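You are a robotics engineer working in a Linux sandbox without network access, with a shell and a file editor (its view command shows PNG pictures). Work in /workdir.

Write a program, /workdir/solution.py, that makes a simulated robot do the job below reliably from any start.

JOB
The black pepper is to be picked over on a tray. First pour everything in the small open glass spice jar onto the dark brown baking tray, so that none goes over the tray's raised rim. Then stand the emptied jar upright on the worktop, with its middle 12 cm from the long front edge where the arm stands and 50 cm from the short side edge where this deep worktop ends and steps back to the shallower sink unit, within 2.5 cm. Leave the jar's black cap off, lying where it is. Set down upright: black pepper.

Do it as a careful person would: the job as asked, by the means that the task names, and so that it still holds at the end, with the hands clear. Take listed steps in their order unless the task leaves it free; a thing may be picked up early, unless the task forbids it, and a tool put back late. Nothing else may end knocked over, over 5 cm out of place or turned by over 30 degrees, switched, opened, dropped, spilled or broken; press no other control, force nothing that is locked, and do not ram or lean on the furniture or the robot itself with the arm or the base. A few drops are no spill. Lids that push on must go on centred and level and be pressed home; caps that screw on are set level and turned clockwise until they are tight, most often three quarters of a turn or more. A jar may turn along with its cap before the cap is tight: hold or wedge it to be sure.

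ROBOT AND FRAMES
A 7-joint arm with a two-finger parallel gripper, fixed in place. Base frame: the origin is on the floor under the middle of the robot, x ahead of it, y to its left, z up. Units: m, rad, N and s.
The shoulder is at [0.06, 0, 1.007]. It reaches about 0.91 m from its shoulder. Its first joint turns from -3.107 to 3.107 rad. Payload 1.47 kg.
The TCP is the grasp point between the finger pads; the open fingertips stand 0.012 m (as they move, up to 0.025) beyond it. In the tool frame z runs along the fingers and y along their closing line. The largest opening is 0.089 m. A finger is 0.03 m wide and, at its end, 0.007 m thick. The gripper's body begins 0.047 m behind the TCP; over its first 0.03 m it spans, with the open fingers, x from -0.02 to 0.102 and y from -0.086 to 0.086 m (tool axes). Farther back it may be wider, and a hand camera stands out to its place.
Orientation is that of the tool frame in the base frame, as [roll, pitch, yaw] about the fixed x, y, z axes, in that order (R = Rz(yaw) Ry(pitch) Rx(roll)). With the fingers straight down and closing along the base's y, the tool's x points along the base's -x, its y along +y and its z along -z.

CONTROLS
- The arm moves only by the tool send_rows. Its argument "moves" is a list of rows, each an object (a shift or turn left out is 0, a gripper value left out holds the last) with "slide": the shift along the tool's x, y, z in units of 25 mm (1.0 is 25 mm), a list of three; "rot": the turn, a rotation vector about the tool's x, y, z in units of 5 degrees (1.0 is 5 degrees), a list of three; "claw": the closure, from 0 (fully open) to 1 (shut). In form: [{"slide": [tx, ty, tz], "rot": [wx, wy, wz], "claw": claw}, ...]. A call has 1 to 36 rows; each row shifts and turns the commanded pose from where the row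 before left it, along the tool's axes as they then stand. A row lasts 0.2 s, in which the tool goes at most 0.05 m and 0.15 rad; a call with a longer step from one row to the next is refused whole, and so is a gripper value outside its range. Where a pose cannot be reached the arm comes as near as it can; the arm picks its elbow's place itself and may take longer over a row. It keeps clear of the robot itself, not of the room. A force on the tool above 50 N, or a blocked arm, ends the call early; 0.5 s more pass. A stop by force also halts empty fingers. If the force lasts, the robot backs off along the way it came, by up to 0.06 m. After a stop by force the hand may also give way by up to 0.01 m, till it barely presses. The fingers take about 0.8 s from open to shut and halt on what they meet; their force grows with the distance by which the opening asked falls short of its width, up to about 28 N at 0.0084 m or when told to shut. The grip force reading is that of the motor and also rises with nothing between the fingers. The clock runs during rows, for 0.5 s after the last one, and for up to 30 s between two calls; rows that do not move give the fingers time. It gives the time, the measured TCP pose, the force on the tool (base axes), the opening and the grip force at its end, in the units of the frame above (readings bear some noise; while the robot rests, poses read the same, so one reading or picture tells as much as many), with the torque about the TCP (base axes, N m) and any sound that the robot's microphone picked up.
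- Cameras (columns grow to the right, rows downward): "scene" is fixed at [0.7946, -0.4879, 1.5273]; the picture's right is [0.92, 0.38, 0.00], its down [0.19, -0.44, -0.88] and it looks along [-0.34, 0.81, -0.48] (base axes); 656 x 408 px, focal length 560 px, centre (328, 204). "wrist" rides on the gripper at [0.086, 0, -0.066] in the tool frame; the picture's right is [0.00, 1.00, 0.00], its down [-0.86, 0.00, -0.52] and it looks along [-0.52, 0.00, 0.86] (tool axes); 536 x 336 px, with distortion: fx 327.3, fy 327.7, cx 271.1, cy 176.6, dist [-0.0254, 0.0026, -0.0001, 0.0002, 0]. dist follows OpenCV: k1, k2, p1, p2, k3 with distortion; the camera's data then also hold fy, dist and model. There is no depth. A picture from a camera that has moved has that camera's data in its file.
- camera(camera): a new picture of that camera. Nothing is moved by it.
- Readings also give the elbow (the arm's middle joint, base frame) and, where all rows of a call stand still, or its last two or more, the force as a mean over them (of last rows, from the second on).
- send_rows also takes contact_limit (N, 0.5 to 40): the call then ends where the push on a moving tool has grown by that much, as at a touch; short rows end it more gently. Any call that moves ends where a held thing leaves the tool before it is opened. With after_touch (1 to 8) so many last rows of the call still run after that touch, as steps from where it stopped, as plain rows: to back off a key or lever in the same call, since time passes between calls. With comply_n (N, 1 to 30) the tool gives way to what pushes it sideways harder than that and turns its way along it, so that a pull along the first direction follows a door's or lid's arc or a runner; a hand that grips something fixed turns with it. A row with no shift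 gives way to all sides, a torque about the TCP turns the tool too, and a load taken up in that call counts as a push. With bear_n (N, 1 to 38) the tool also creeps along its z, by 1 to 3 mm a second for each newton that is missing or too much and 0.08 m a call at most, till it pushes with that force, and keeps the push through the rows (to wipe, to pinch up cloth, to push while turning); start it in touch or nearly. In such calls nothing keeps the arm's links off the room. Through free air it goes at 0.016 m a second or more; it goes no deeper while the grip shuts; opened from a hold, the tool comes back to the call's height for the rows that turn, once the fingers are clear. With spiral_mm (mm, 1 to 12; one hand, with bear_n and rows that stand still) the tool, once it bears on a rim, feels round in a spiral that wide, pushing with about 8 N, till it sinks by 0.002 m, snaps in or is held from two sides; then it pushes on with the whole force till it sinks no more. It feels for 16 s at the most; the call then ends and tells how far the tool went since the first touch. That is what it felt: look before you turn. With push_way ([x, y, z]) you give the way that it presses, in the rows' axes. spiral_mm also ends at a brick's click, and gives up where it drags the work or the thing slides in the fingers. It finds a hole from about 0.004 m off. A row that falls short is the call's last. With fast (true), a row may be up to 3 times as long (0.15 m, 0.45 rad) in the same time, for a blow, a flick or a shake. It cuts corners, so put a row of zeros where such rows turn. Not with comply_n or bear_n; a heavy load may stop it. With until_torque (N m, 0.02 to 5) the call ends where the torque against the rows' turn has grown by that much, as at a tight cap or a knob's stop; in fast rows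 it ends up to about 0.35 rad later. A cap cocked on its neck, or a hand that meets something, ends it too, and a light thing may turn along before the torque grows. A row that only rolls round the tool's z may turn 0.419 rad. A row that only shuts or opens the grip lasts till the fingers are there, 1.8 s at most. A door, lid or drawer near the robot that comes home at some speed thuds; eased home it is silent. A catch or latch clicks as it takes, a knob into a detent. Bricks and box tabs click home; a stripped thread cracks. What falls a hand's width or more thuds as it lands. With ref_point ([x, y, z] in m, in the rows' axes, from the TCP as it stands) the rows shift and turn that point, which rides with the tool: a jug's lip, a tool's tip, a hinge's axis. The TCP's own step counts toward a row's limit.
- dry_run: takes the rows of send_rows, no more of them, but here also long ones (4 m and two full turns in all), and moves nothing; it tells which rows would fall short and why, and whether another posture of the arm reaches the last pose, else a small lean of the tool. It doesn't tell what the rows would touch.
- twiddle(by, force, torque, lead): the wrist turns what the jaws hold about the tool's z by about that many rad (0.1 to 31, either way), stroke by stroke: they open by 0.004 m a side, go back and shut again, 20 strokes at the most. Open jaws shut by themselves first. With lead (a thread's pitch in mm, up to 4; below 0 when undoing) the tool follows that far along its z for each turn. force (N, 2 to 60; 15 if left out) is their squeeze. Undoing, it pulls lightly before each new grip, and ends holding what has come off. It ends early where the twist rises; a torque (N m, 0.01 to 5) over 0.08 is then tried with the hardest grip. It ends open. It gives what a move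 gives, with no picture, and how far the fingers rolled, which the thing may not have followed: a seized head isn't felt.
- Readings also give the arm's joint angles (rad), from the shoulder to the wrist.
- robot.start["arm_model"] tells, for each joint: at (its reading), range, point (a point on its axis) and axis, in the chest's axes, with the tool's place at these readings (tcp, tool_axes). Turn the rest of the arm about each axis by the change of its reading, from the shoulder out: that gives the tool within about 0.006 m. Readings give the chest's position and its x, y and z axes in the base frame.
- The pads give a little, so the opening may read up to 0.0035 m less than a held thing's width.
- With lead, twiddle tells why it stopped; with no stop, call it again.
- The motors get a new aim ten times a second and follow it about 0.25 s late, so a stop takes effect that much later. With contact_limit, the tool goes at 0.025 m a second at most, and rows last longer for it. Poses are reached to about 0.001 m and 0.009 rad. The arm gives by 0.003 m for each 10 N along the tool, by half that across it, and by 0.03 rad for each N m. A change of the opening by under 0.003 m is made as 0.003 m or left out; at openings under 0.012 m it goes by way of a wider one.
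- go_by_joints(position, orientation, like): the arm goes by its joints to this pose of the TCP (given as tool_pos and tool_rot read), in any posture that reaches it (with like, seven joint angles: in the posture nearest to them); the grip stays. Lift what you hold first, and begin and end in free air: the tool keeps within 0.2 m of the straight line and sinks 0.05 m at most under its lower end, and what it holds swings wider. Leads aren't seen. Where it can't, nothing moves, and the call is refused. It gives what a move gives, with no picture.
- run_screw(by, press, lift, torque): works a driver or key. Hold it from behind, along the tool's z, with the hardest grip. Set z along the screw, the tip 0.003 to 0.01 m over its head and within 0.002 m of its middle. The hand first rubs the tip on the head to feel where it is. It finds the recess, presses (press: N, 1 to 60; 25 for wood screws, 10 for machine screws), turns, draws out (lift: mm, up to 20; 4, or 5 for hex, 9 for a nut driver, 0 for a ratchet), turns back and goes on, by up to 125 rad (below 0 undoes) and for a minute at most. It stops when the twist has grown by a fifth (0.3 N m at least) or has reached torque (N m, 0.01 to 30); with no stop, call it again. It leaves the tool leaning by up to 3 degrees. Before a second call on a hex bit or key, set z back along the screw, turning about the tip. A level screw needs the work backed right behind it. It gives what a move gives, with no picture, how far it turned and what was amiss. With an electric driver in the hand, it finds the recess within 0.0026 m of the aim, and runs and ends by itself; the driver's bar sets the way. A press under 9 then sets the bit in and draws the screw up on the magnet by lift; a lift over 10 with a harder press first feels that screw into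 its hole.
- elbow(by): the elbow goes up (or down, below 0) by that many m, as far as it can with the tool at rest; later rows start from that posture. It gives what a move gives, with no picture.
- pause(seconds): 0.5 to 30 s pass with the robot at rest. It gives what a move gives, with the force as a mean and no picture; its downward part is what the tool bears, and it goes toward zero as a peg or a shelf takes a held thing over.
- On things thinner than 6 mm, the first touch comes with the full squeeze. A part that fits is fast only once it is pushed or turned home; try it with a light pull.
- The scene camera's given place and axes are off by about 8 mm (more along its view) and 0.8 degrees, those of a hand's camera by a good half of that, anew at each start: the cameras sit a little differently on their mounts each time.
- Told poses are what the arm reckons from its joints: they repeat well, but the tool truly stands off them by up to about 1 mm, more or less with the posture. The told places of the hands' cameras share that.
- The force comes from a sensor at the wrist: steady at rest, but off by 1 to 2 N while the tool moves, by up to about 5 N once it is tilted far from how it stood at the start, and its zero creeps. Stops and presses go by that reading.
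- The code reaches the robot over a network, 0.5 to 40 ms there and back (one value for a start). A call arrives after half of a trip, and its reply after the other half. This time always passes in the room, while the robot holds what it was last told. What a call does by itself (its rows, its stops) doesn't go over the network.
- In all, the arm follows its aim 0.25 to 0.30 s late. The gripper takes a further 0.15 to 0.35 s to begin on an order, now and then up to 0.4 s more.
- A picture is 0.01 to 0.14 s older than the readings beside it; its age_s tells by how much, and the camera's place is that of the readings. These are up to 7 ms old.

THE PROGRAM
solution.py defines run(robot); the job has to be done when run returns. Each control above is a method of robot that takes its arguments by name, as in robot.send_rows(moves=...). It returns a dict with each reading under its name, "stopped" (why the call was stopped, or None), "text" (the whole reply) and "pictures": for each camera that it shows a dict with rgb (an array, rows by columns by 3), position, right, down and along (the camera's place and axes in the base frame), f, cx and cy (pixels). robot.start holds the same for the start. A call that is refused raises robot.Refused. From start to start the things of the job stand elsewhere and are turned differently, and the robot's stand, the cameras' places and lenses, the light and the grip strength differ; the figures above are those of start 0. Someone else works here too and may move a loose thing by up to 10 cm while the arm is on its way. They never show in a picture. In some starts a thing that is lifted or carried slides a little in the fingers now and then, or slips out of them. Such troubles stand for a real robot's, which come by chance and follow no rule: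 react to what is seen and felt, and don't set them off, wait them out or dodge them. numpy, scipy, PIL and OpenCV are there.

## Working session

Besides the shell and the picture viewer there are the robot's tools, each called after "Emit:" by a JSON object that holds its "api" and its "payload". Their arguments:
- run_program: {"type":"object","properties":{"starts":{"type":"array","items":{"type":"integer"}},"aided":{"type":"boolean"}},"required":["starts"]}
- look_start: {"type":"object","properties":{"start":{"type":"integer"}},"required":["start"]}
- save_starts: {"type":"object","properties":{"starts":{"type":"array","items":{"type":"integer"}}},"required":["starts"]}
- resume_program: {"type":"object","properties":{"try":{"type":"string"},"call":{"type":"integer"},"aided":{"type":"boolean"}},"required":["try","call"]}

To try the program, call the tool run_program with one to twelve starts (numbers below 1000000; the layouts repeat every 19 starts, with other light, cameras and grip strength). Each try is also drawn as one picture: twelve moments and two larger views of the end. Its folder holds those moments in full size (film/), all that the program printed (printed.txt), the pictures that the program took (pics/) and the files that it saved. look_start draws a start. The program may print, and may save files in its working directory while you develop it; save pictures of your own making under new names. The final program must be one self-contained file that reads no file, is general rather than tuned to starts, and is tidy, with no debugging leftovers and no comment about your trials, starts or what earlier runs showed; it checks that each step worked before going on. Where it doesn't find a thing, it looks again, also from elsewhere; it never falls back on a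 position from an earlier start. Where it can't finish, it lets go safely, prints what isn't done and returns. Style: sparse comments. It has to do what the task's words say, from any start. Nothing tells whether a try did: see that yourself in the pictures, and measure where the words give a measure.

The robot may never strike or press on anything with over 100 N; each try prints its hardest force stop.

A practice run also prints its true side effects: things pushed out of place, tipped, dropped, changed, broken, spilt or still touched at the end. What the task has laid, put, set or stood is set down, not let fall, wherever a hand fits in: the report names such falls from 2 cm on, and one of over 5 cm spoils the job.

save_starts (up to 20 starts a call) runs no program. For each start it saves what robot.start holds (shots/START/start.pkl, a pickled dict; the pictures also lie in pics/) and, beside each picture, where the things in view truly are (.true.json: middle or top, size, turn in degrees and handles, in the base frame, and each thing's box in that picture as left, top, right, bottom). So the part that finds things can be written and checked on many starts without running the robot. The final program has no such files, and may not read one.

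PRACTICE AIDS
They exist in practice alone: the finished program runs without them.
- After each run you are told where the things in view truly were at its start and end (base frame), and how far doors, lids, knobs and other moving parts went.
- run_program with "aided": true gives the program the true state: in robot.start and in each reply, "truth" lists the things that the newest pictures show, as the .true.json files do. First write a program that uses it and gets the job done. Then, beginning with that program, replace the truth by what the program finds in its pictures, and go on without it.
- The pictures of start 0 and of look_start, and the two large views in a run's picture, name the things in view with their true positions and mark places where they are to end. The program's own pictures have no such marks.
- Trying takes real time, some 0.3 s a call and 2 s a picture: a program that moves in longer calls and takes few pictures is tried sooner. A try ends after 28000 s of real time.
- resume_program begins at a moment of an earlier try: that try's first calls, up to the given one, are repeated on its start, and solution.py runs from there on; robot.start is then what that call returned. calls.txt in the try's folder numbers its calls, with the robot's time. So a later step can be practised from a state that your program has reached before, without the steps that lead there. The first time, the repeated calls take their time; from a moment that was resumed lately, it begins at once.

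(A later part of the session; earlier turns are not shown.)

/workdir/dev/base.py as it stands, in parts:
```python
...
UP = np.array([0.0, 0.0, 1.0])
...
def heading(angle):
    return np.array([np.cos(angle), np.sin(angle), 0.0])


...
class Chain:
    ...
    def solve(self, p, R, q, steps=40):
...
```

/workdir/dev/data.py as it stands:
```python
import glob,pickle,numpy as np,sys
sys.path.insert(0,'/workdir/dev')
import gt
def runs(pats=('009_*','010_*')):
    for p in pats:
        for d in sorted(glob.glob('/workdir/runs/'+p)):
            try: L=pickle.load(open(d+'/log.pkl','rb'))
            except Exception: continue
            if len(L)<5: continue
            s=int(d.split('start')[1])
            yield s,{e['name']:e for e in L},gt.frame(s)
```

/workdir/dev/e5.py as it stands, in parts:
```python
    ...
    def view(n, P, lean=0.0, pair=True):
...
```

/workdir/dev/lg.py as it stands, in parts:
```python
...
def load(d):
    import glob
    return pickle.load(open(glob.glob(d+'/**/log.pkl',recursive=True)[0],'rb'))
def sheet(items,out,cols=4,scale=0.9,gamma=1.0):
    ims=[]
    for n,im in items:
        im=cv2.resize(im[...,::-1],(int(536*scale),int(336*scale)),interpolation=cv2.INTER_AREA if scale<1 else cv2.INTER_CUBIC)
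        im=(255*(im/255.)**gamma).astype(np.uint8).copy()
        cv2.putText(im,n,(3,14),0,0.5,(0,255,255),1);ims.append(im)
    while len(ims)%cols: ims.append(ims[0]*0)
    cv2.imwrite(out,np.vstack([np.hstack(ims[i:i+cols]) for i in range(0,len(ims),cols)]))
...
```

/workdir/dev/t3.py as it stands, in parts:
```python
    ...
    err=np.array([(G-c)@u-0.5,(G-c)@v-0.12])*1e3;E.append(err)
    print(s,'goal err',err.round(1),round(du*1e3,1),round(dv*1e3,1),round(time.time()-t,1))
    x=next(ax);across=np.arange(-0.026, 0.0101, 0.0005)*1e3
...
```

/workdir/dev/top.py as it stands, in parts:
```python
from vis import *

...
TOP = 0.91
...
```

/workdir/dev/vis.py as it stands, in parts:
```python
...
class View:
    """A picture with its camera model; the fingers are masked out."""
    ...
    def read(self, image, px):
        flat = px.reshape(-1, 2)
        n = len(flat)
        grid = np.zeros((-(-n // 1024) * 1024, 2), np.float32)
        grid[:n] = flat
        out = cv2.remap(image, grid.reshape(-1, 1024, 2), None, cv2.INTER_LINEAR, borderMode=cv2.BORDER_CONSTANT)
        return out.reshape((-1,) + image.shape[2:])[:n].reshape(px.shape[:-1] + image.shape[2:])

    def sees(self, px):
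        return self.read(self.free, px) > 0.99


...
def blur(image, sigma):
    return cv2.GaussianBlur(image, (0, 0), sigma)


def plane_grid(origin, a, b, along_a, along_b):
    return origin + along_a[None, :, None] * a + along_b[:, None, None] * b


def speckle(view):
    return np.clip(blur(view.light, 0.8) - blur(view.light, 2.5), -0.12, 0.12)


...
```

View /workdir/dev/a.png

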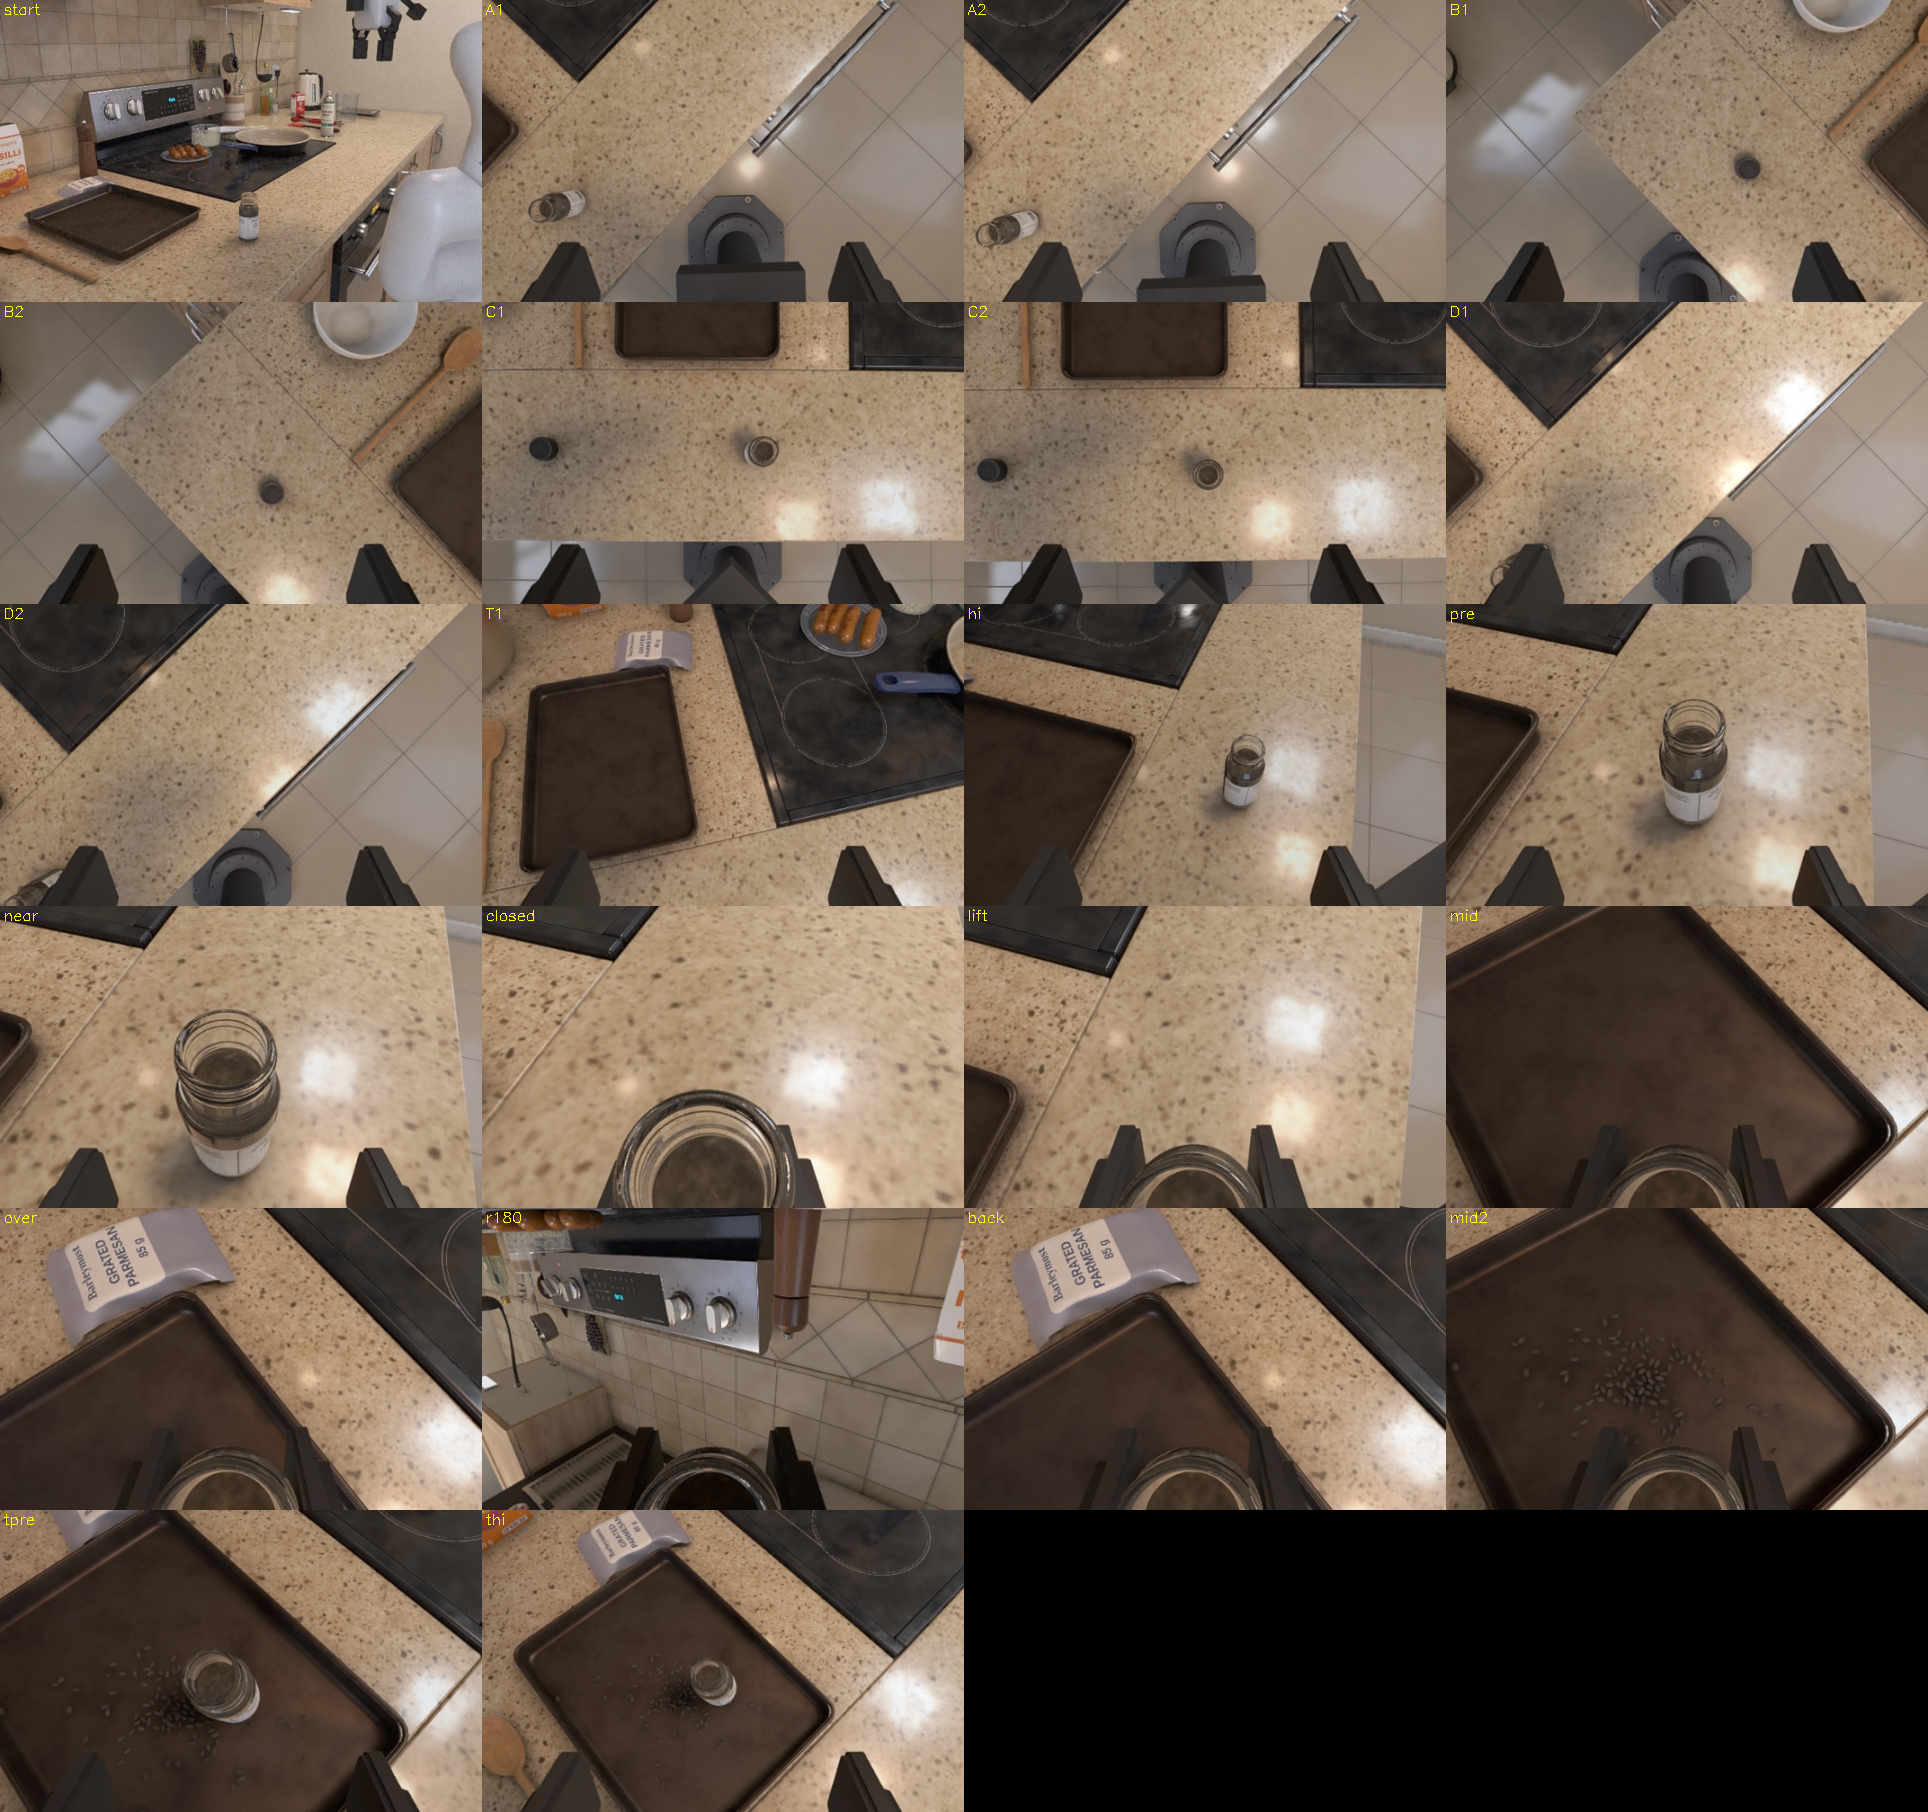

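```bash
cd /workdir && sed -i '/matplotlib/d;/plt.subplots/d;/x=next(ax)/d;/x.plot/d;s/;plt.tight_layout.*//' dev/t3.py && sed -i "s/round(time.time()-t,1))/np.round([t1.max()\/np.median(t1),t2.max()\/np.median(t2)],1))/" dev/t3.py && python3 dev/t3.py
```

```text
41 goal err [ 2.3 -1.3] -10.0 -7.5 [6.5 7.6]
42 goal err [ 2.8 -9.7] -3.0 -9.5 [7.3 5.8]
43 goal err [-1.6  1.3] -5.5 -10.0 [7.9 7. ]
44 goal err [0.1 5.2] -3.5 -7.5 [7.  3.8]
45 goal err [-2.4  2.9] -9.5 -9.5 [3.6 7.6]
46 goal err [11.9  0.1] -4.5 -16.5 [3.1 2.8]
47 goal err [-7.4  1. ] -10.0 -10.0 [5.5 9. ]
48 goal err [-1.   1.7] -11.0 -10.5 [4.1 6.4]
49 goal err [-0.7 -3.2] -6.5 -9.5 [7.1 6.9]
50 goal err [0.  3.6] -8.0 -7.5 [5.4 9.2]
51 goal err [-4.8  3.5] -9.0 -8.0 [6.1 7.7]
52 goal err [-13.7   2.3] -7.5 -7.5 [7.5 6. ]
53 goal err [ 3.8 -3. ] -10.5 -10.0 [5.9 8.4]
54 goal err [-5.6  2.5] -9.0 -8.5 [3.9 9.8]
55 goal err [-7.9  4.5] -8.0 -10.5 [6.1 4.8]
56 goal err [ 3.8 -3.5] -13.0 -10.5 [6.2 9. ]
57 goal err [2.  5.5] -3.5 -10.5 [6.  6.6]
[-0.65426063  1.66793088] [5.61658297 3.80003936]
```

```bash
cd /workdir && cat >> dev/top.py <<'EOF'


def mount_error(views, middle):
    """Shift and turn of the camera on its mount that make the stone's speckles coincide in all views."""
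    step, half, slack = 0.0015, 24, 12
    span = np.arange(-0.6, 0.6, step)
    grid = plane_grid(middle, X, Y, span, span)
    pixels = [view.pixels(grid) for view in views]
    textures = [view.read(speckle(view), px) for view, px in zip(views, pixels)]
    whole = [cv2.erode(view.sees(px).astype(np.uint8), np.ones((2 * (half + slack),) * 2)) for view, px in zip(views, pixels)]
    A, b = [], []
    for r in range(half + slack, len(span) - half - slack, 2 * half):
        for c in range(half + slack, len(span) - half - slack, 2 * half):
            for i, j in combinations([k for k in range(len(views)) if whole[k][r, c]], 2):
                wide = half + slack
                match = cv2.matchTemplate(textures[j][r - wide:r + wide, c - wide:c + wide],
                                          textures[i][r - half:r + half, c - half:c + half], cv2.TM_CCOEFF_NORMED)
                y, x = np.unravel_index(match.argmax(), match.shape)
                if match[y, x] > 0.5 and 0 < min(x, y) and max(x, y) < 2 * slack:
                    peak = match[y - 1:y + 2, x - 1:x + 2]
                    bend = 2 * peak[1, 1] - np.array([peak[1, 0] + peak[1, 2], peak[0, 1] + peak[2, 1]])
                    if bend.min() > 0.04:
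                        fine = np.array([peak[1, 2] - peak[1, 0], peak[2, 1] - peak[0, 1]]) / (2 * bend)
                        A.append(views[i].drift(grid[r, c]) - views[j].drift(grid[r, c]))
                        b.append(step * (np.array([x, y]) - slack + fine))
    if len(A) < 20:
        return np.zeros(6)
    A, b = np.vstack(A), np.concatenate(b)
    prior = np.diag(1 / np.array([0.004] * 3 + [0.008] * 3) ** 2)
    weight = np.ones(len(b))
    for _ in range(8):
        error = np.linalg.solve((A.T * weight) @ A / 0.004 ** 2 + prior, (A.T * weight) @ b / 0.004 ** 2)
        weight = 1 / (1 + ((A @ error - b) / 0.0015) ** 2)
    mount_error.info = (len(b) // 2, np.median(abs(b)), np.median(abs(A @ error - b)))
    return error
EOF
sed -i 's/^from vis import \*/from vis import *\nfrom itertools import combinations/' dev/top.py
python3 - <<'EOF'
s=open('/workdir/dev/vis.py').read()
s=s.replace('''    def sees(self, px):''','''    def drift(self, P):
        """How a point found on a level plane moves with a shift and turn of the camera (in its own axes)."""
        ray = P - self.at
        flatten = (np.eye(3) - np.outer(ray, UP) / ray[2])[:2]
        return flatten @ np.vstack([self.axes, np.cross(self.axes, ray)]).T

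    def correct(self, error):
        self.at = self.at + error[:3] @ self.axes
        self.axes = self.axes @ Rot.from_rotvec(error[3:] @ self.axes).as_matrix().T
        return self

    def sees(self, px):''')
open('/workdir/dev/vis.py','w').write(s)
s=open('/workdir/dev/t3.py').read()
s=s.replace("    dv,t1=","""    err6=mount_error(views+[View(L['T1']['pic'])],np.r_[S,TOP]+0.45*V);M[s]=err6
    for w in views: w.correct(err6)
    print('   ',(err6[:3]*1e3).round(1),np.degrees(err6[3:]).round(2),np.round(mount_error.info,4),round(time.time()-t,1))
    dv,t1=""").replace("E=[]","E=[];M={};np.set_printoptions(suppress=True)")+"\nimport pickle;pickle.dump(M,open('/workdir/dev/mount.pkl','wb'))\n"
open('/workdir/dev/t3.py','w').write(s)
EOF
python3 dev/t3.py
```

```text
    [ 0.3 -0.6 -3.9] [ 0.18 -0.15 -0.17] [187.       0.0005   0.0002] 1.0
41 goal err [ 0.3 -0.3] -12.0 -6.5 [5.6 8.7]
    [ 4.2 -5.9  4. ] [ 0.25  0.24 -0.14] [277.       0.0011   0.0002] 1.0
42 goal err [ 3.2 -0.7] -2.5 -0.5 [8.7 6.2]
    [-0.6  1.   7.6] [-0.16 -0.15 -0.01] [238.       0.0014   0.0003] 0.9
43 goal err [-0.1  1.3] -4.0 -10.0 [7.8 9.8]
    [ 1.8  3.7 -6.7] [-0.01  0.17  0.23] [300.       0.0008   0.0002] 0.9
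44 goal err [ 3.6 -0.2] 0.0 -13.0 [7.2 3.8]
    [1.  1.1 1.3] [-0.19 -0.22  0.26] [229.       0.0009   0.0004] 0.9
45 goal err [-0.9  0.9] -8.0 -11.5 [4.1 7. ]
    [-5.2  2.  -0.8] [-0.39 -0.47  0.28] [283.       0.0026   0.0003] 0.9
46 goal err [1.4 0.7] -15.0 -16.0 [4.8 7. ]
    [3.1 0.8 5.3] [-0.31 -0.14 -0.01] [293.       0.0006   0.0002] 0.9
47 goal err [-0.4  0. ] -3.0 -11.0 [ 5.6 11.7]
    [-1.9  2.1  0.4] [-0.1  -0.39 -0.03] [340.       0.0005   0.0002] 1.0
48 goal err [-2.5  0.2] -12.5 -12.0 [4.5 6.2]
    [ 3.4 -2.9  1. ] [ 0.08 -0.04  0.07] [281.       0.0009   0.0004] 0.9
49 goal err [-0.2 -0.2] -6.0 -6.5 [6.9 6.9]
    [-0.7  2.8 -7.7] [ 0.03 -0.06 -0.49] [279.       0.0018   0.0003] 0.9
50 goal err [-0.5 -0.4] -8.5 -11.5 [5.9 9.6]
    [1.  0.3 6.2] [-0.35 -0.19  0.22] [236.       0.001    0.0002] 1.0
51 goal err [-2.3  2. ] -6.5 -9.5 [6.7 8.3]
    [ 0.6 -1.2 10.9] [-0.61  0.36  0.22] [306.       0.0016   0.0003] 1.0
52 goal err [-0.2  2.5] 6.0 -7.5 [ 6.3 14.7]
    [ 0.9 -1.8  5.6] [ 0.02 -0.61  0.14] [264.       0.0016   0.0003] 0.9
53 goal err [0.3 1. ] -14.0 -6.0 [6.5 8.3]
    [ 0.7 -0.6  3.8] [-0.38  0.03 -0.02] [206.       0.0011   0.0006] 1.0
54 goal err [-2.6  0.5] -6.0 -10.5 [ 4.  11.5]
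    [ 1.6  0.3 11. ] [-0.56 -0.06 -0.23] [277.       0.0013   0.0002] 0.9
55 goal err [-1.9  1.5] -2.0 -13.5 [6.  5.2]
    [-1.3 -2.6  4.1] [ 0.08 -0.32 -0.28] [266.       0.0012   0.0002] 0.9
56 goal err [-0.1  1.5] -17.0 -5.5 [5.8 8.3]
    [0.3 4.2 2.3] [-0.25 -0.29  0.23] [305.       0.0012   0.0003] 0.9
57 goal err [2. 1.] -3.5 -15.0 [ 6.8 12.2]
[-0.18394572  0.72070043] [1.75455425 0.88865474]
```

```bash
cd /workdir && cat > dev/t4.py <<'EOF'
import sys;sys.path.insert(0,'/workdir/dev')
import data,lg
items=[]
for s,L,f in data.runs():
    items.append((str(s),L['T1']['pic']['rgb']))
    if s in(39,46,52,54,57,45): items.append((str(s)+'mid',L['mid']['pic']['rgb']))
    print(s,L['T1']['truth']['baking tray'])if s<42 else 0
lg.sheet(items,'/workdir/dev/a.png',cols=5,scale=0.62)
EOF
python3 dev/t4.py
```

```text
39 {'name': 'baking tray', 'centre': [0.191, 0.726, 0.922], 'size': [0.25, 0.33, 0.024], 'yaw': -88.0, 'tilt': 0, 'foot_top_z': [0.91, 0.934]}
41 {'name': 'baking tray', 'centre': [0.655, -0.117, 0.922], 'size': [0.25, 0.33, 0.024], 'yaw': -100.0, 'tilt': 0, 'foot_top_z': [0.91, 0.934]}
```

View /workdir/dev/a.png

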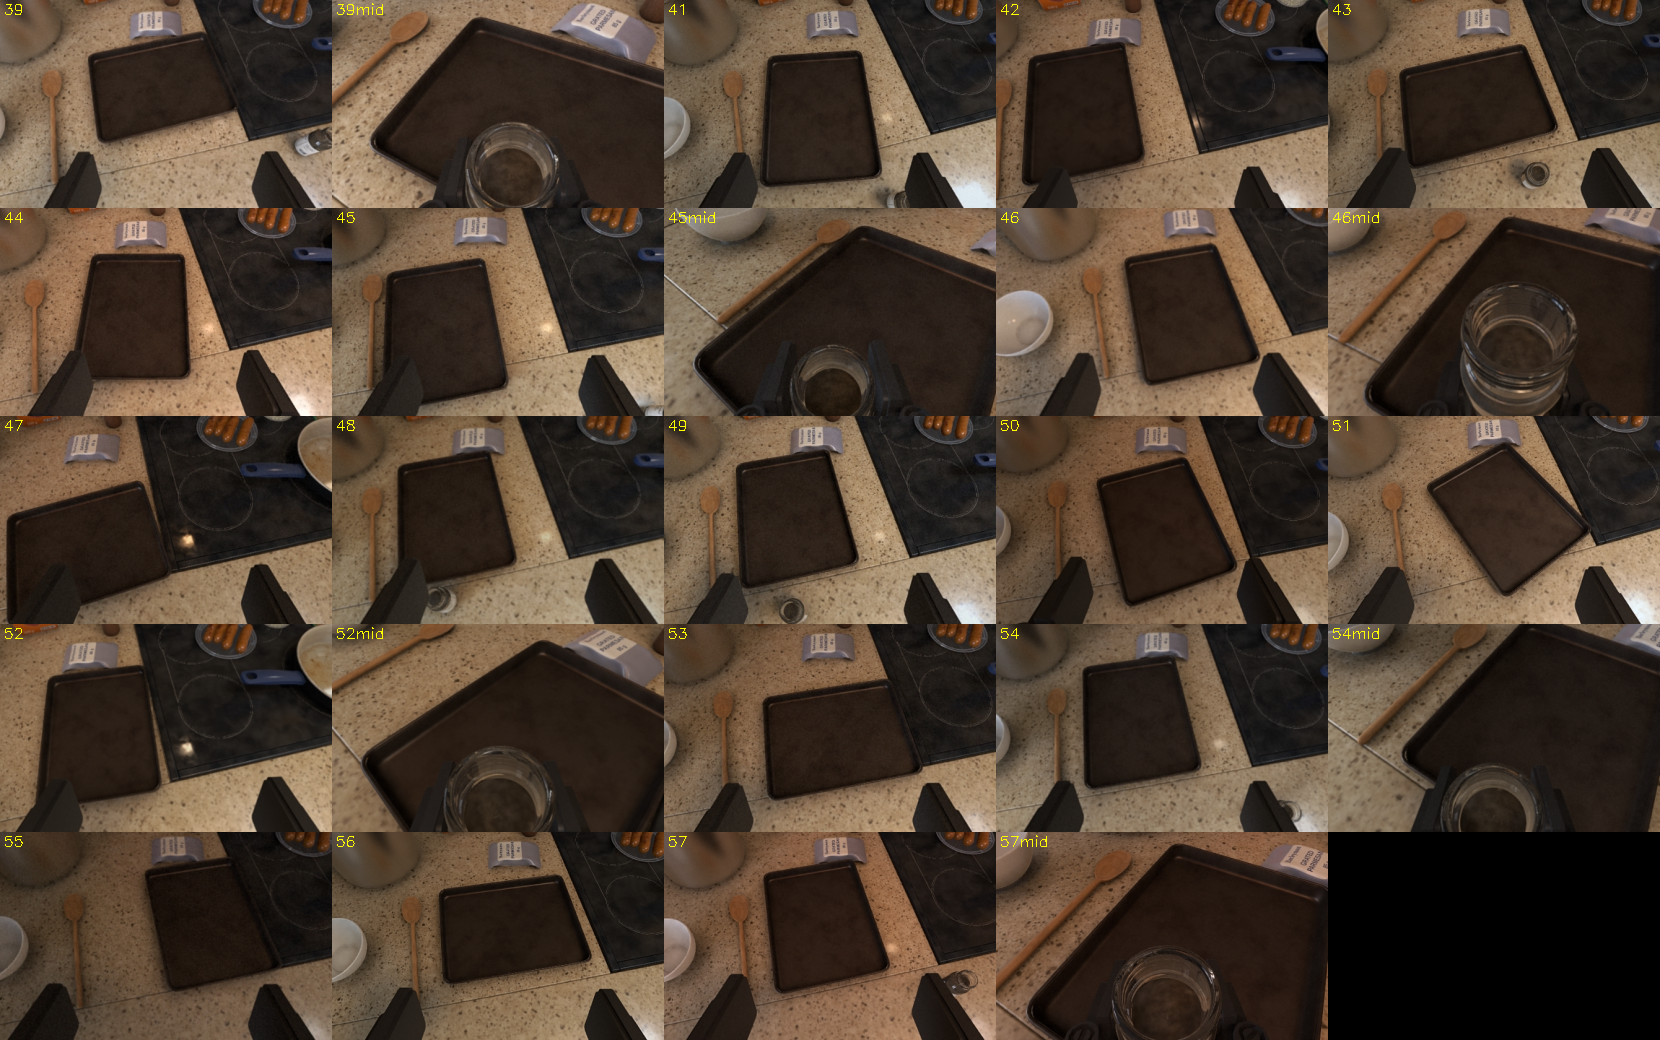

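```bash
cd /workdir && cat >> dev/top.py <<'EOF'


TRAY_SIZE, TRAY_RIM = np.array([0.25, 0.33]), 0.024


def brownness(view):
    """+1 where the picture is dark brown, -1 where it is light or grey."""
    light, warm, free = blur(view.light, 1.5), blur(view.warm, 3), view.free > 0
    bright = np.percentile(light[free], 92)
    hue = np.median(warm[free & (light > bright - 0.5)])
    dark = np.clip((bright - light - 0.7) / 0.3, 0, 1)
    brown = np.clip((warm - hue + 0.3) / 0.12, 0, 1)
    return ((2 * dark * brown - 1) * view.free).astype(np.float32)


def fit_tray(views, middle, reach, yaws):
    """The tray's best place within reach of middle: centre, yaw, and how well (-1..1) and how much of it is seen."""
    step = 0.003
    span = np.arange(-reach - 0.17, reach + 0.17, step)
    size = tuple(2 * (TRAY_SIZE / step / 2).astype(int) + 1)
    maps = [brownness(view) for view in views]
    distance = np.hypot(*np.meshgrid(span, span))
    best = (-np.inf,)
    for yaw in yaws:
        grid = plane_grid(np.r_[middle[:2], TOP + TRAY_RIM], heading(yaw), heading(yaw + np.pi / 2), span, span)
        brown = np.clip(sum(view.read(m, view.pixels(grid)) for view, m in zip(views, maps)), -1, 1)
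        cover = cv2.blur(brown, size)
        score = np.where(distance < reach, cover - 0.01 * distance, -np.inf)
        at = np.unravel_index(score.argmax(), score.shape)
        if score[at] > best[0]:
            seen = cv2.blur(np.abs(brown), size)[at]
            best = (score[at], np.r_[grid[at][:2], TOP], yaw, cover[at] / max(seen, 1e-3), seen)
    return best[1:]
EOF
cat > dev/t4.py <<'EOF'
import sys,time;sys.path.insert(0,'/workdir/dev')
from top import *
import data,lg,pickle
np.set_printoptions(suppress=True,precision=2)
M=pickle.load(open('/workdir/dev/mount.pkl','rb'))
items=[]
for s,L,(c,u,v) in data.runs():
    e=M.get(s,np.zeros(6));t=time.time()
    w=View(L['T1']['pic']).correct(e)
    tr=L['T1']['truth']['baking tray']
    mid=np.r_[0.06,0]+0.7*v
    C,yaw,q,seen=fit_tray([w],mid,0.45,np.radians(np.arange(0,180,4)))
    C,yaw,q,seen=fit_tray([w],C,0.04,yaw+np.radians(np.arange(-4,4.1,1)))
    out='%d %s %.0f q%.2f seen%.2f t%.1f'%(s,((C-tr['centre'])[:2]*1e3).round(),(np.degrees(yaw)-tr['yaw']+90)%180-90,q,seen,time.time()-t)
    items.append((str(s),cv2.cvtColor((127+127*brownness(w)).astype(np.uint8),8)))
    for n in('mid','over','mid2'):
        if n not in L: continue
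        w=View(L[n]['pic'],True).correct(e);tr=L[n]['truth']['baking tray']
        C2,y2,q,seen=fit_tray([w],C+[0.05,0.05,0],0.14,yaw+np.radians(np.arange(-20,20.1,4)))
        out+=' | %s %s %.0f q%.2f s%.2f'%(n,((C2-tr['centre'])[:2]*1e3).round(),(np.degrees(y2)-tr['yaw']+90)%180-90,q,seen)
        if n=='mid':items.append((str(s),cv2.cvtColor((127+127*brownness(w)).astype(np.uint8),8)))
    print(out)
lg.sheet(items,'/workdir/dev/a.png',cols=6,scale=0.45)
EOF
python3 dev/t4.py
```

```text
39 [11. -2.] 0 q1.00 seen1.00 t0.7 | mid [4. 6.] 0 q0.97 s0.34 | over [64. 11.] 0 q0.83 s0.01 | mid2 [4. 6.] 0 q0.97 s0.34
41 [-2.  3.] 1 q1.00 seen1.00 t0.7 | mid [ 1. -5.] 1 q0.98 s0.38 | over [ 8. 40.] 1 q1.00 s0.04 | mid2 [ 1. -2.] 1 q0.99 s0.38
42 [-1.  1.] -1 q1.00 seen0.88 t0.6 | mid [-2. -1.] -1 q0.99 s0.37 | over [ 2. -1.] -1 q1.00 s0.05 | mid2 [-0. -3.] -1 q0.99 s0.38
43 [ 0. -3.] 1 q1.00 seen0.98 t0.6 | mid [-39. -53.] 1 q0.88 s0.51 | over [ 8. -7.] -3 q0.88 s0.02 | mid2 [-22. -32.] -3 q0.89 s0.50
44 [-1. -2.] 0 q1.00 seen0.97 t0.6 | mid [-2.  2.] 0 q0.99 s0.38 | over [0. 4.] 0 q0.86 s0.03 | mid2 [-2.  2.] 0 q0.99 s0.38
45 [ 5. -1.] 0 q1.00 seen0.88 t0.6 | mid [-0.  9.] 0 q0.99 s0.37 | over [8. 0.] 0 q0.92 s0.03 | mid2 [-0.  9.] 0 q0.99 s0.36
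46 [-3.  3.] -1 q0.99 seen0.97 t0.6 | mid [-6. 10.] -1 q0.93 s0.42 | over [-2.  5.] -1 q0.89 s0.04 | mid2 [-6. 10.] -1 q0.92 s0.42
47 [1. 3.] -1 q1.00 seen0.82 t0.6 | mid [-12.  -9.] -1 q0.93 s0.09 | over [-2.  7.] -2 q0.99 s0.25 | mid2 [-2. -9.] -2 q1.00 s0.35
48 [6. 1.] 0 q1.00 seen0.96 t0.6 | mid [-2.  9.] 0 q0.97 s0.39 | over [-2.  9.] 0 q0.84 s0.07 | mid2 [-2.  9.] 0 q0.97 s0.39
49 [-1. -1.] 1 q1.00 seen0.98 t0.6 | mid [ 1. -7.] 1 q0.98 s0.39 | over [-1. -9.] 1 q0.97 s0.08 | mid2 [ 1. -7.] 1 q0.99 s0.39
50 [-6.  5.] 0 q0.98 seen0.98 t0.6 | mid [-10.   6.] 0 q0.89 s0.42 | over [1. 1.] 0 q0.90 s0.06 | mid2 [-8.  9.] 0 q0.89 s0.42
51 [5. 1.] 0 q1.00 seen0.98 t0.6 | mid [  4. -16.] 8 q0.92 s0.50 | over [68. 20.] 0 q0.93 s0.06 | mid2 [  2. -13.] 8 q0.94 s0.50
52 [ 7. -1.] -1 q1.00 seen0.89 t0.6 | mid [-1.  8.] -1 q0.98 s0.34 | over [9. 1.] 3 q0.84 s0.03 | mid2 [-1.  8.] -1 q0.98 s0.34
53 [0. 2.] 1 q1.00 seen0.98 t0.6 | mid [-0.  4.] 1 q0.97 s0.35 | over [-0. 12.] -7 q0.78 s0.01 | mid2 [4. 4.] 1 q0.96 s0.36
54 [ 3. -0.] 0 q1.00 seen1.00 t0.6 | mid [-1.  3.] 0 q1.00 s0.53 | over [-3.  5.] 0 q0.95 s0.11 | mid2 [-1.  7.] 0 q1.00 s0.53
55 [ 6. -1.] -1 q1.00 seen0.99 t0.6 | mid [48. 62.] 3 q0.97 s0.39 | over [-2.  7.] -1 q0.91 s0.10 | mid2 [35. 44.] 7 q0.97 s0.40
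56 [4. 1.] 0 q1.00 seen1.00 t0.6 | mid [2. 8.] 0 q0.97 s0.30 | over [4. 2.] 0 q0.75 s0.01
57 [ 2. -1.] 0 q1.00 seen1.00 t0.6 | mid [2. 2.] 0 q0.98 s0.37 | over [ 8. -3.] 4 q0.86 s0.04 | mid2 [0. 5.] 0 q0.98 s0.39
```

View /workdir/dev/a.png

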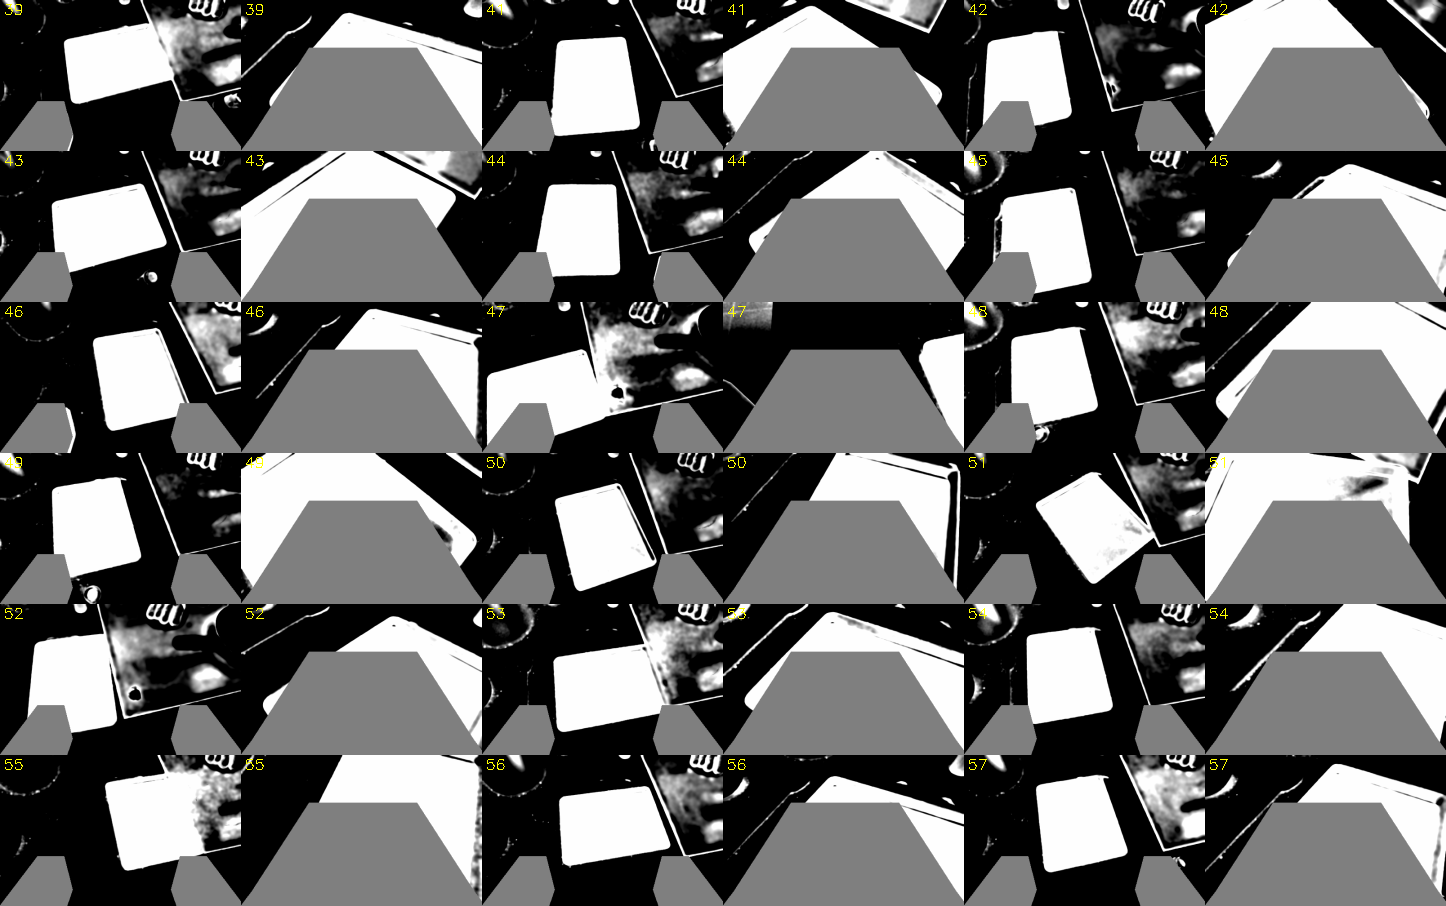

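```bash
cd /workdir && cat > dev/t5.py <<'EOF'
import sys,time;sys.path.insert(0,'/workdir/dev')
from top import *
import data,lg,pickle
np.set_printoptions(suppress=True,precision=2,linewidth=200)
for s,L,(c,u,v) in data.runs():
  out=str(s)
  for n in ('T1','mid'):
    w=View(L[n]['pic'],n=='mid');tr=L['T1']['truth']['baking tray'];yaw=np.radians(tr['yaw'])
    light,free=blur(w.light,1.5),w.free>0
    col=blur(w.rgb,3);warm=np.log(col[...,0]+1)-np.log(col[...,2]+1)
    bright=np.percentile(light[free],92);hue=np.median(warm[free&(light>bright-0.5)])
    g=plane_grid(np.r_[tr['centre'][:2],0.915],heading(yaw),heading(yaw+np.pi/2),np.arange(-.11,.11,.004),np.arange(-.15,.15,.004))
    h=plane_grid(np.r_[c,0.915],np.r_[u,0],np.r_[v,0],np.arange(.81,1.0,.004),np.arange(.29,.5,.004))
    for nm,G in(('tray',g),('hob',h)):
        px=w.pixels(G);ok=w.sees(px)
        if ok.sum()>50: out+=' | %s %s L%s W%s'%(n,nm,np.percentile(w.read(light,px)[ok]-bright,[50,97]),np.percentile(w.read(warm,px)[ok]-hue,[5,50,90]))
  print(out)
EOF
python3 dev/t5.py
```

```text
39 | T1 tray L[-1.32 -1.23] W[0.09 0.13 0.18] | T1 hob L[-1.46 -1.17] W[-0.43 -0.26 -0.18] | mid tray L[-1.37 -1.27] W[0.05 0.09 0.15]
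41 | T1 tray L[-1.28 -1.16] W[0.06 0.12 0.16] | T1 hob L[-1.38 -1.05] W[-0.5  -0.32 -0.23] | mid tray L[-1.55 -1.34] W[0.16 0.19 0.25] | mid hob L[-1.13 -1.03] W[-0.28 -0.23 -0.16]
42 | T1 tray L[-1.4  -1.31] W[0.08 0.12 0.15] | T1 hob L[-1.43 -1.1 ] W[-0.47 -0.32 -0.24] | mid tray L[-1.5  -1.31] W[0.07 0.11 0.16]
43 | T1 tray L[-1.28 -1.19] W[0.09 0.13 0.17] | T1 hob L[-1.42 -1.06] W[-0.47 -0.3  -0.21] | mid tray L[-1.37 -1.16] W[0.16 0.18 0.22] | mid hob L[-1.11 -0.97] W[-0.26 -0.23 -0.13]
44 | T1 tray L[-1.32 -1.2 ] W[0.1  0.14 0.17] | T1 hob L[-1.41 -1.03] W[-0.45 -0.3  -0.21] | mid tray L[-1.31 -1.19] W[0.08 0.13 0.18]
45 | T1 tray L[-1.32 -1.19] W[0.01 0.04 0.09] | T1 hob L[-1.39 -1.06] W[-0.49 -0.33 -0.25] | mid tray L[-1.29 -1.15] W[0.11 0.15 0.25]
46 | T1 tray L[-1.28 -1.14] W[0.13 0.17 0.22] | T1 hob L[-1.39 -1.1 ] W[-0.34 -0.2  -0.11] | mid tray L[-1.33 -1.24] W[0.11 0.14 0.23]
47 | T1 tray L[-1.33 -1.24] W[0.1  0.15 0.23] | T1 hob L[-1.46 -1.02] W[-0.44 -0.28 -0.18] | mid tray L[-1.7  -1.59] W[0.26 0.34 0.47]
48 | T1 tray L[-1.43 -1.3 ] W[0.16 0.22 0.3 ] | T1 hob L[-1.47 -1.13] W[-0.46 -0.3  -0.2 ] | mid tray L[-1.24 -1.09] W[0.11 0.16 0.24]
49 | T1 tray L[-1.38 -1.25] W[0.09 0.13 0.17] | T1 hob L[-1.43 -1.08] W[-0.52 -0.35 -0.26] | mid tray L[-1.47 -1.13] W[0.11 0.16 0.2 ]
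50 | T1 tray L[-1.16 -1.02] W[0.14 0.2  0.31] | T1 hob L[-1.33 -1.  ] W[-0.48 -0.29 -0.21] | mid tray L[-1.21 -1.07] W[0.12 0.18 0.31]
51 | T1 tray L[-1.13 -0.97] W[0.05 0.11 0.15] | T1 hob L[-1.33 -1.03] W[-0.46 -0.29 -0.21] | mid tray L[-1.41 -0.83] W[0.03 0.24 0.31] | mid hob L[-1.17 -1.02] W[-0.29 -0.24 -0.19]
52 | T1 tray L[-1.37 -1.3 ] W[0.11 0.15 0.19] | T1 hob L[-1.49 -0.99] W[-0.43 -0.29 -0.22] | mid tray L[-1.34 -1.2 ] W[0.08 0.11 0.19]
53 | T1 tray L[-1.28 -1.14] W[0.12 0.17 0.25] | T1 hob L[-1.43 -1.12] W[-0.44 -0.25 -0.18] | mid tray L[-1.31 -1.12] W[0.05 0.13 0.25]
54 | T1 tray L[-1.36 -1.24] W[0.06 0.11 0.18] | T1 hob L[-1.47 -1.13] W[-0.48 -0.29 -0.2 ] | mid tray L[-1.45 -1.32] W[0.09 0.13 0.26]
55 | T1 tray L[-1.27 -1.11] W[0.21 0.27 0.36] | T1 hob L[-1.37 -1.04] W[-0.45 -0.22 -0.15] | mid tray L[-1.27 -1.15] W[0.11 0.18 0.3 ]
56 | T1 tray L[-1.39 -1.27] W[0.16 0.2  0.24] | T1 hob L[-1.45 -1.16] W[-0.44 -0.25 -0.19] | mid tray L[-1.32 -1.17] W[0.06 0.11 0.17]
57 | T1 tray L[-1.27 -1.16] W[0.17 0.21 0.27] | T1 hob L[-1.41 -1.15] W[-0.35 -0.18 -0.08] | mid tray L[-1.3 -1.2] W[0.13 0.17 0.27]
```

```bash
cd /workdir && cat > dev/t6.py <<'EOF'
import sys,time;sys.path.insert(0,'/workdir/dev')
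from top import *
import data,lg,pickle
M=pickle.load(open('/workdir/dev/mount.pkl','rb'))
rows=[]
for n in('near','pre','hi'):
  ims=[]
  for s,L,f in data.runs():
    if s not in M: continue
    w=View(L[n]['pic']).correct(M[s]);J=np.r_[L[n]['truth']['black pepper jar']['centre'][:2],TOP]
    d=J+0.05*UP-w.at;d/=np.linalg.norm(d);a=np.cross(d,UP);a/=np.linalg.norm(a);b=np.cross(a,d)
    g=plane_grid(J+0.05*UP,a,b,np.arange(-0.035,0.035,0.0004),np.arange(0.075,-0.055,-0.0004))
    im=w.read(w.rgb,w.pixels(g));ims.append(im/im.mean()*120)
  m=np.mean(ims,0);sel=[m]+ims[:18:2][:8]
  def ring(r,z,im):
    t=np.linspace(0,6.28,50);P=J+np.c_[r*np.cos(t),r*np.sin(t),z+0*t];ray=P-w.at
    Q=w.at+ray*(((J+0.05*UP-w.at)@d)/(ray@d))[:,None]-(J+0.05*UP)
    for x,y in zip((Q@a+0.035)/0.0004,(0.075-Q@b)/0.0004): cv2.circle(im,(int(round(x)),int(round(y))),1,(0,255,0),-1)
  o=m.copy();ring(0.018,0.1,o);ring(0.0215,0.002,o);ring(0.0215,0.07,o)
  rows.append(np.hstack([o]+sel))
cv2.imwrite('/workdir/dev/a.png',np.vstack(rows)[...,::-1].clip(0,255))
EOF
python3 dev/t6.py
```

```text
[ WARN:0@0.685] global loadsave.cpp:1063 imwrite_ Unsupported depth image for selected encoder is fallbacked to CV_8U.
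```

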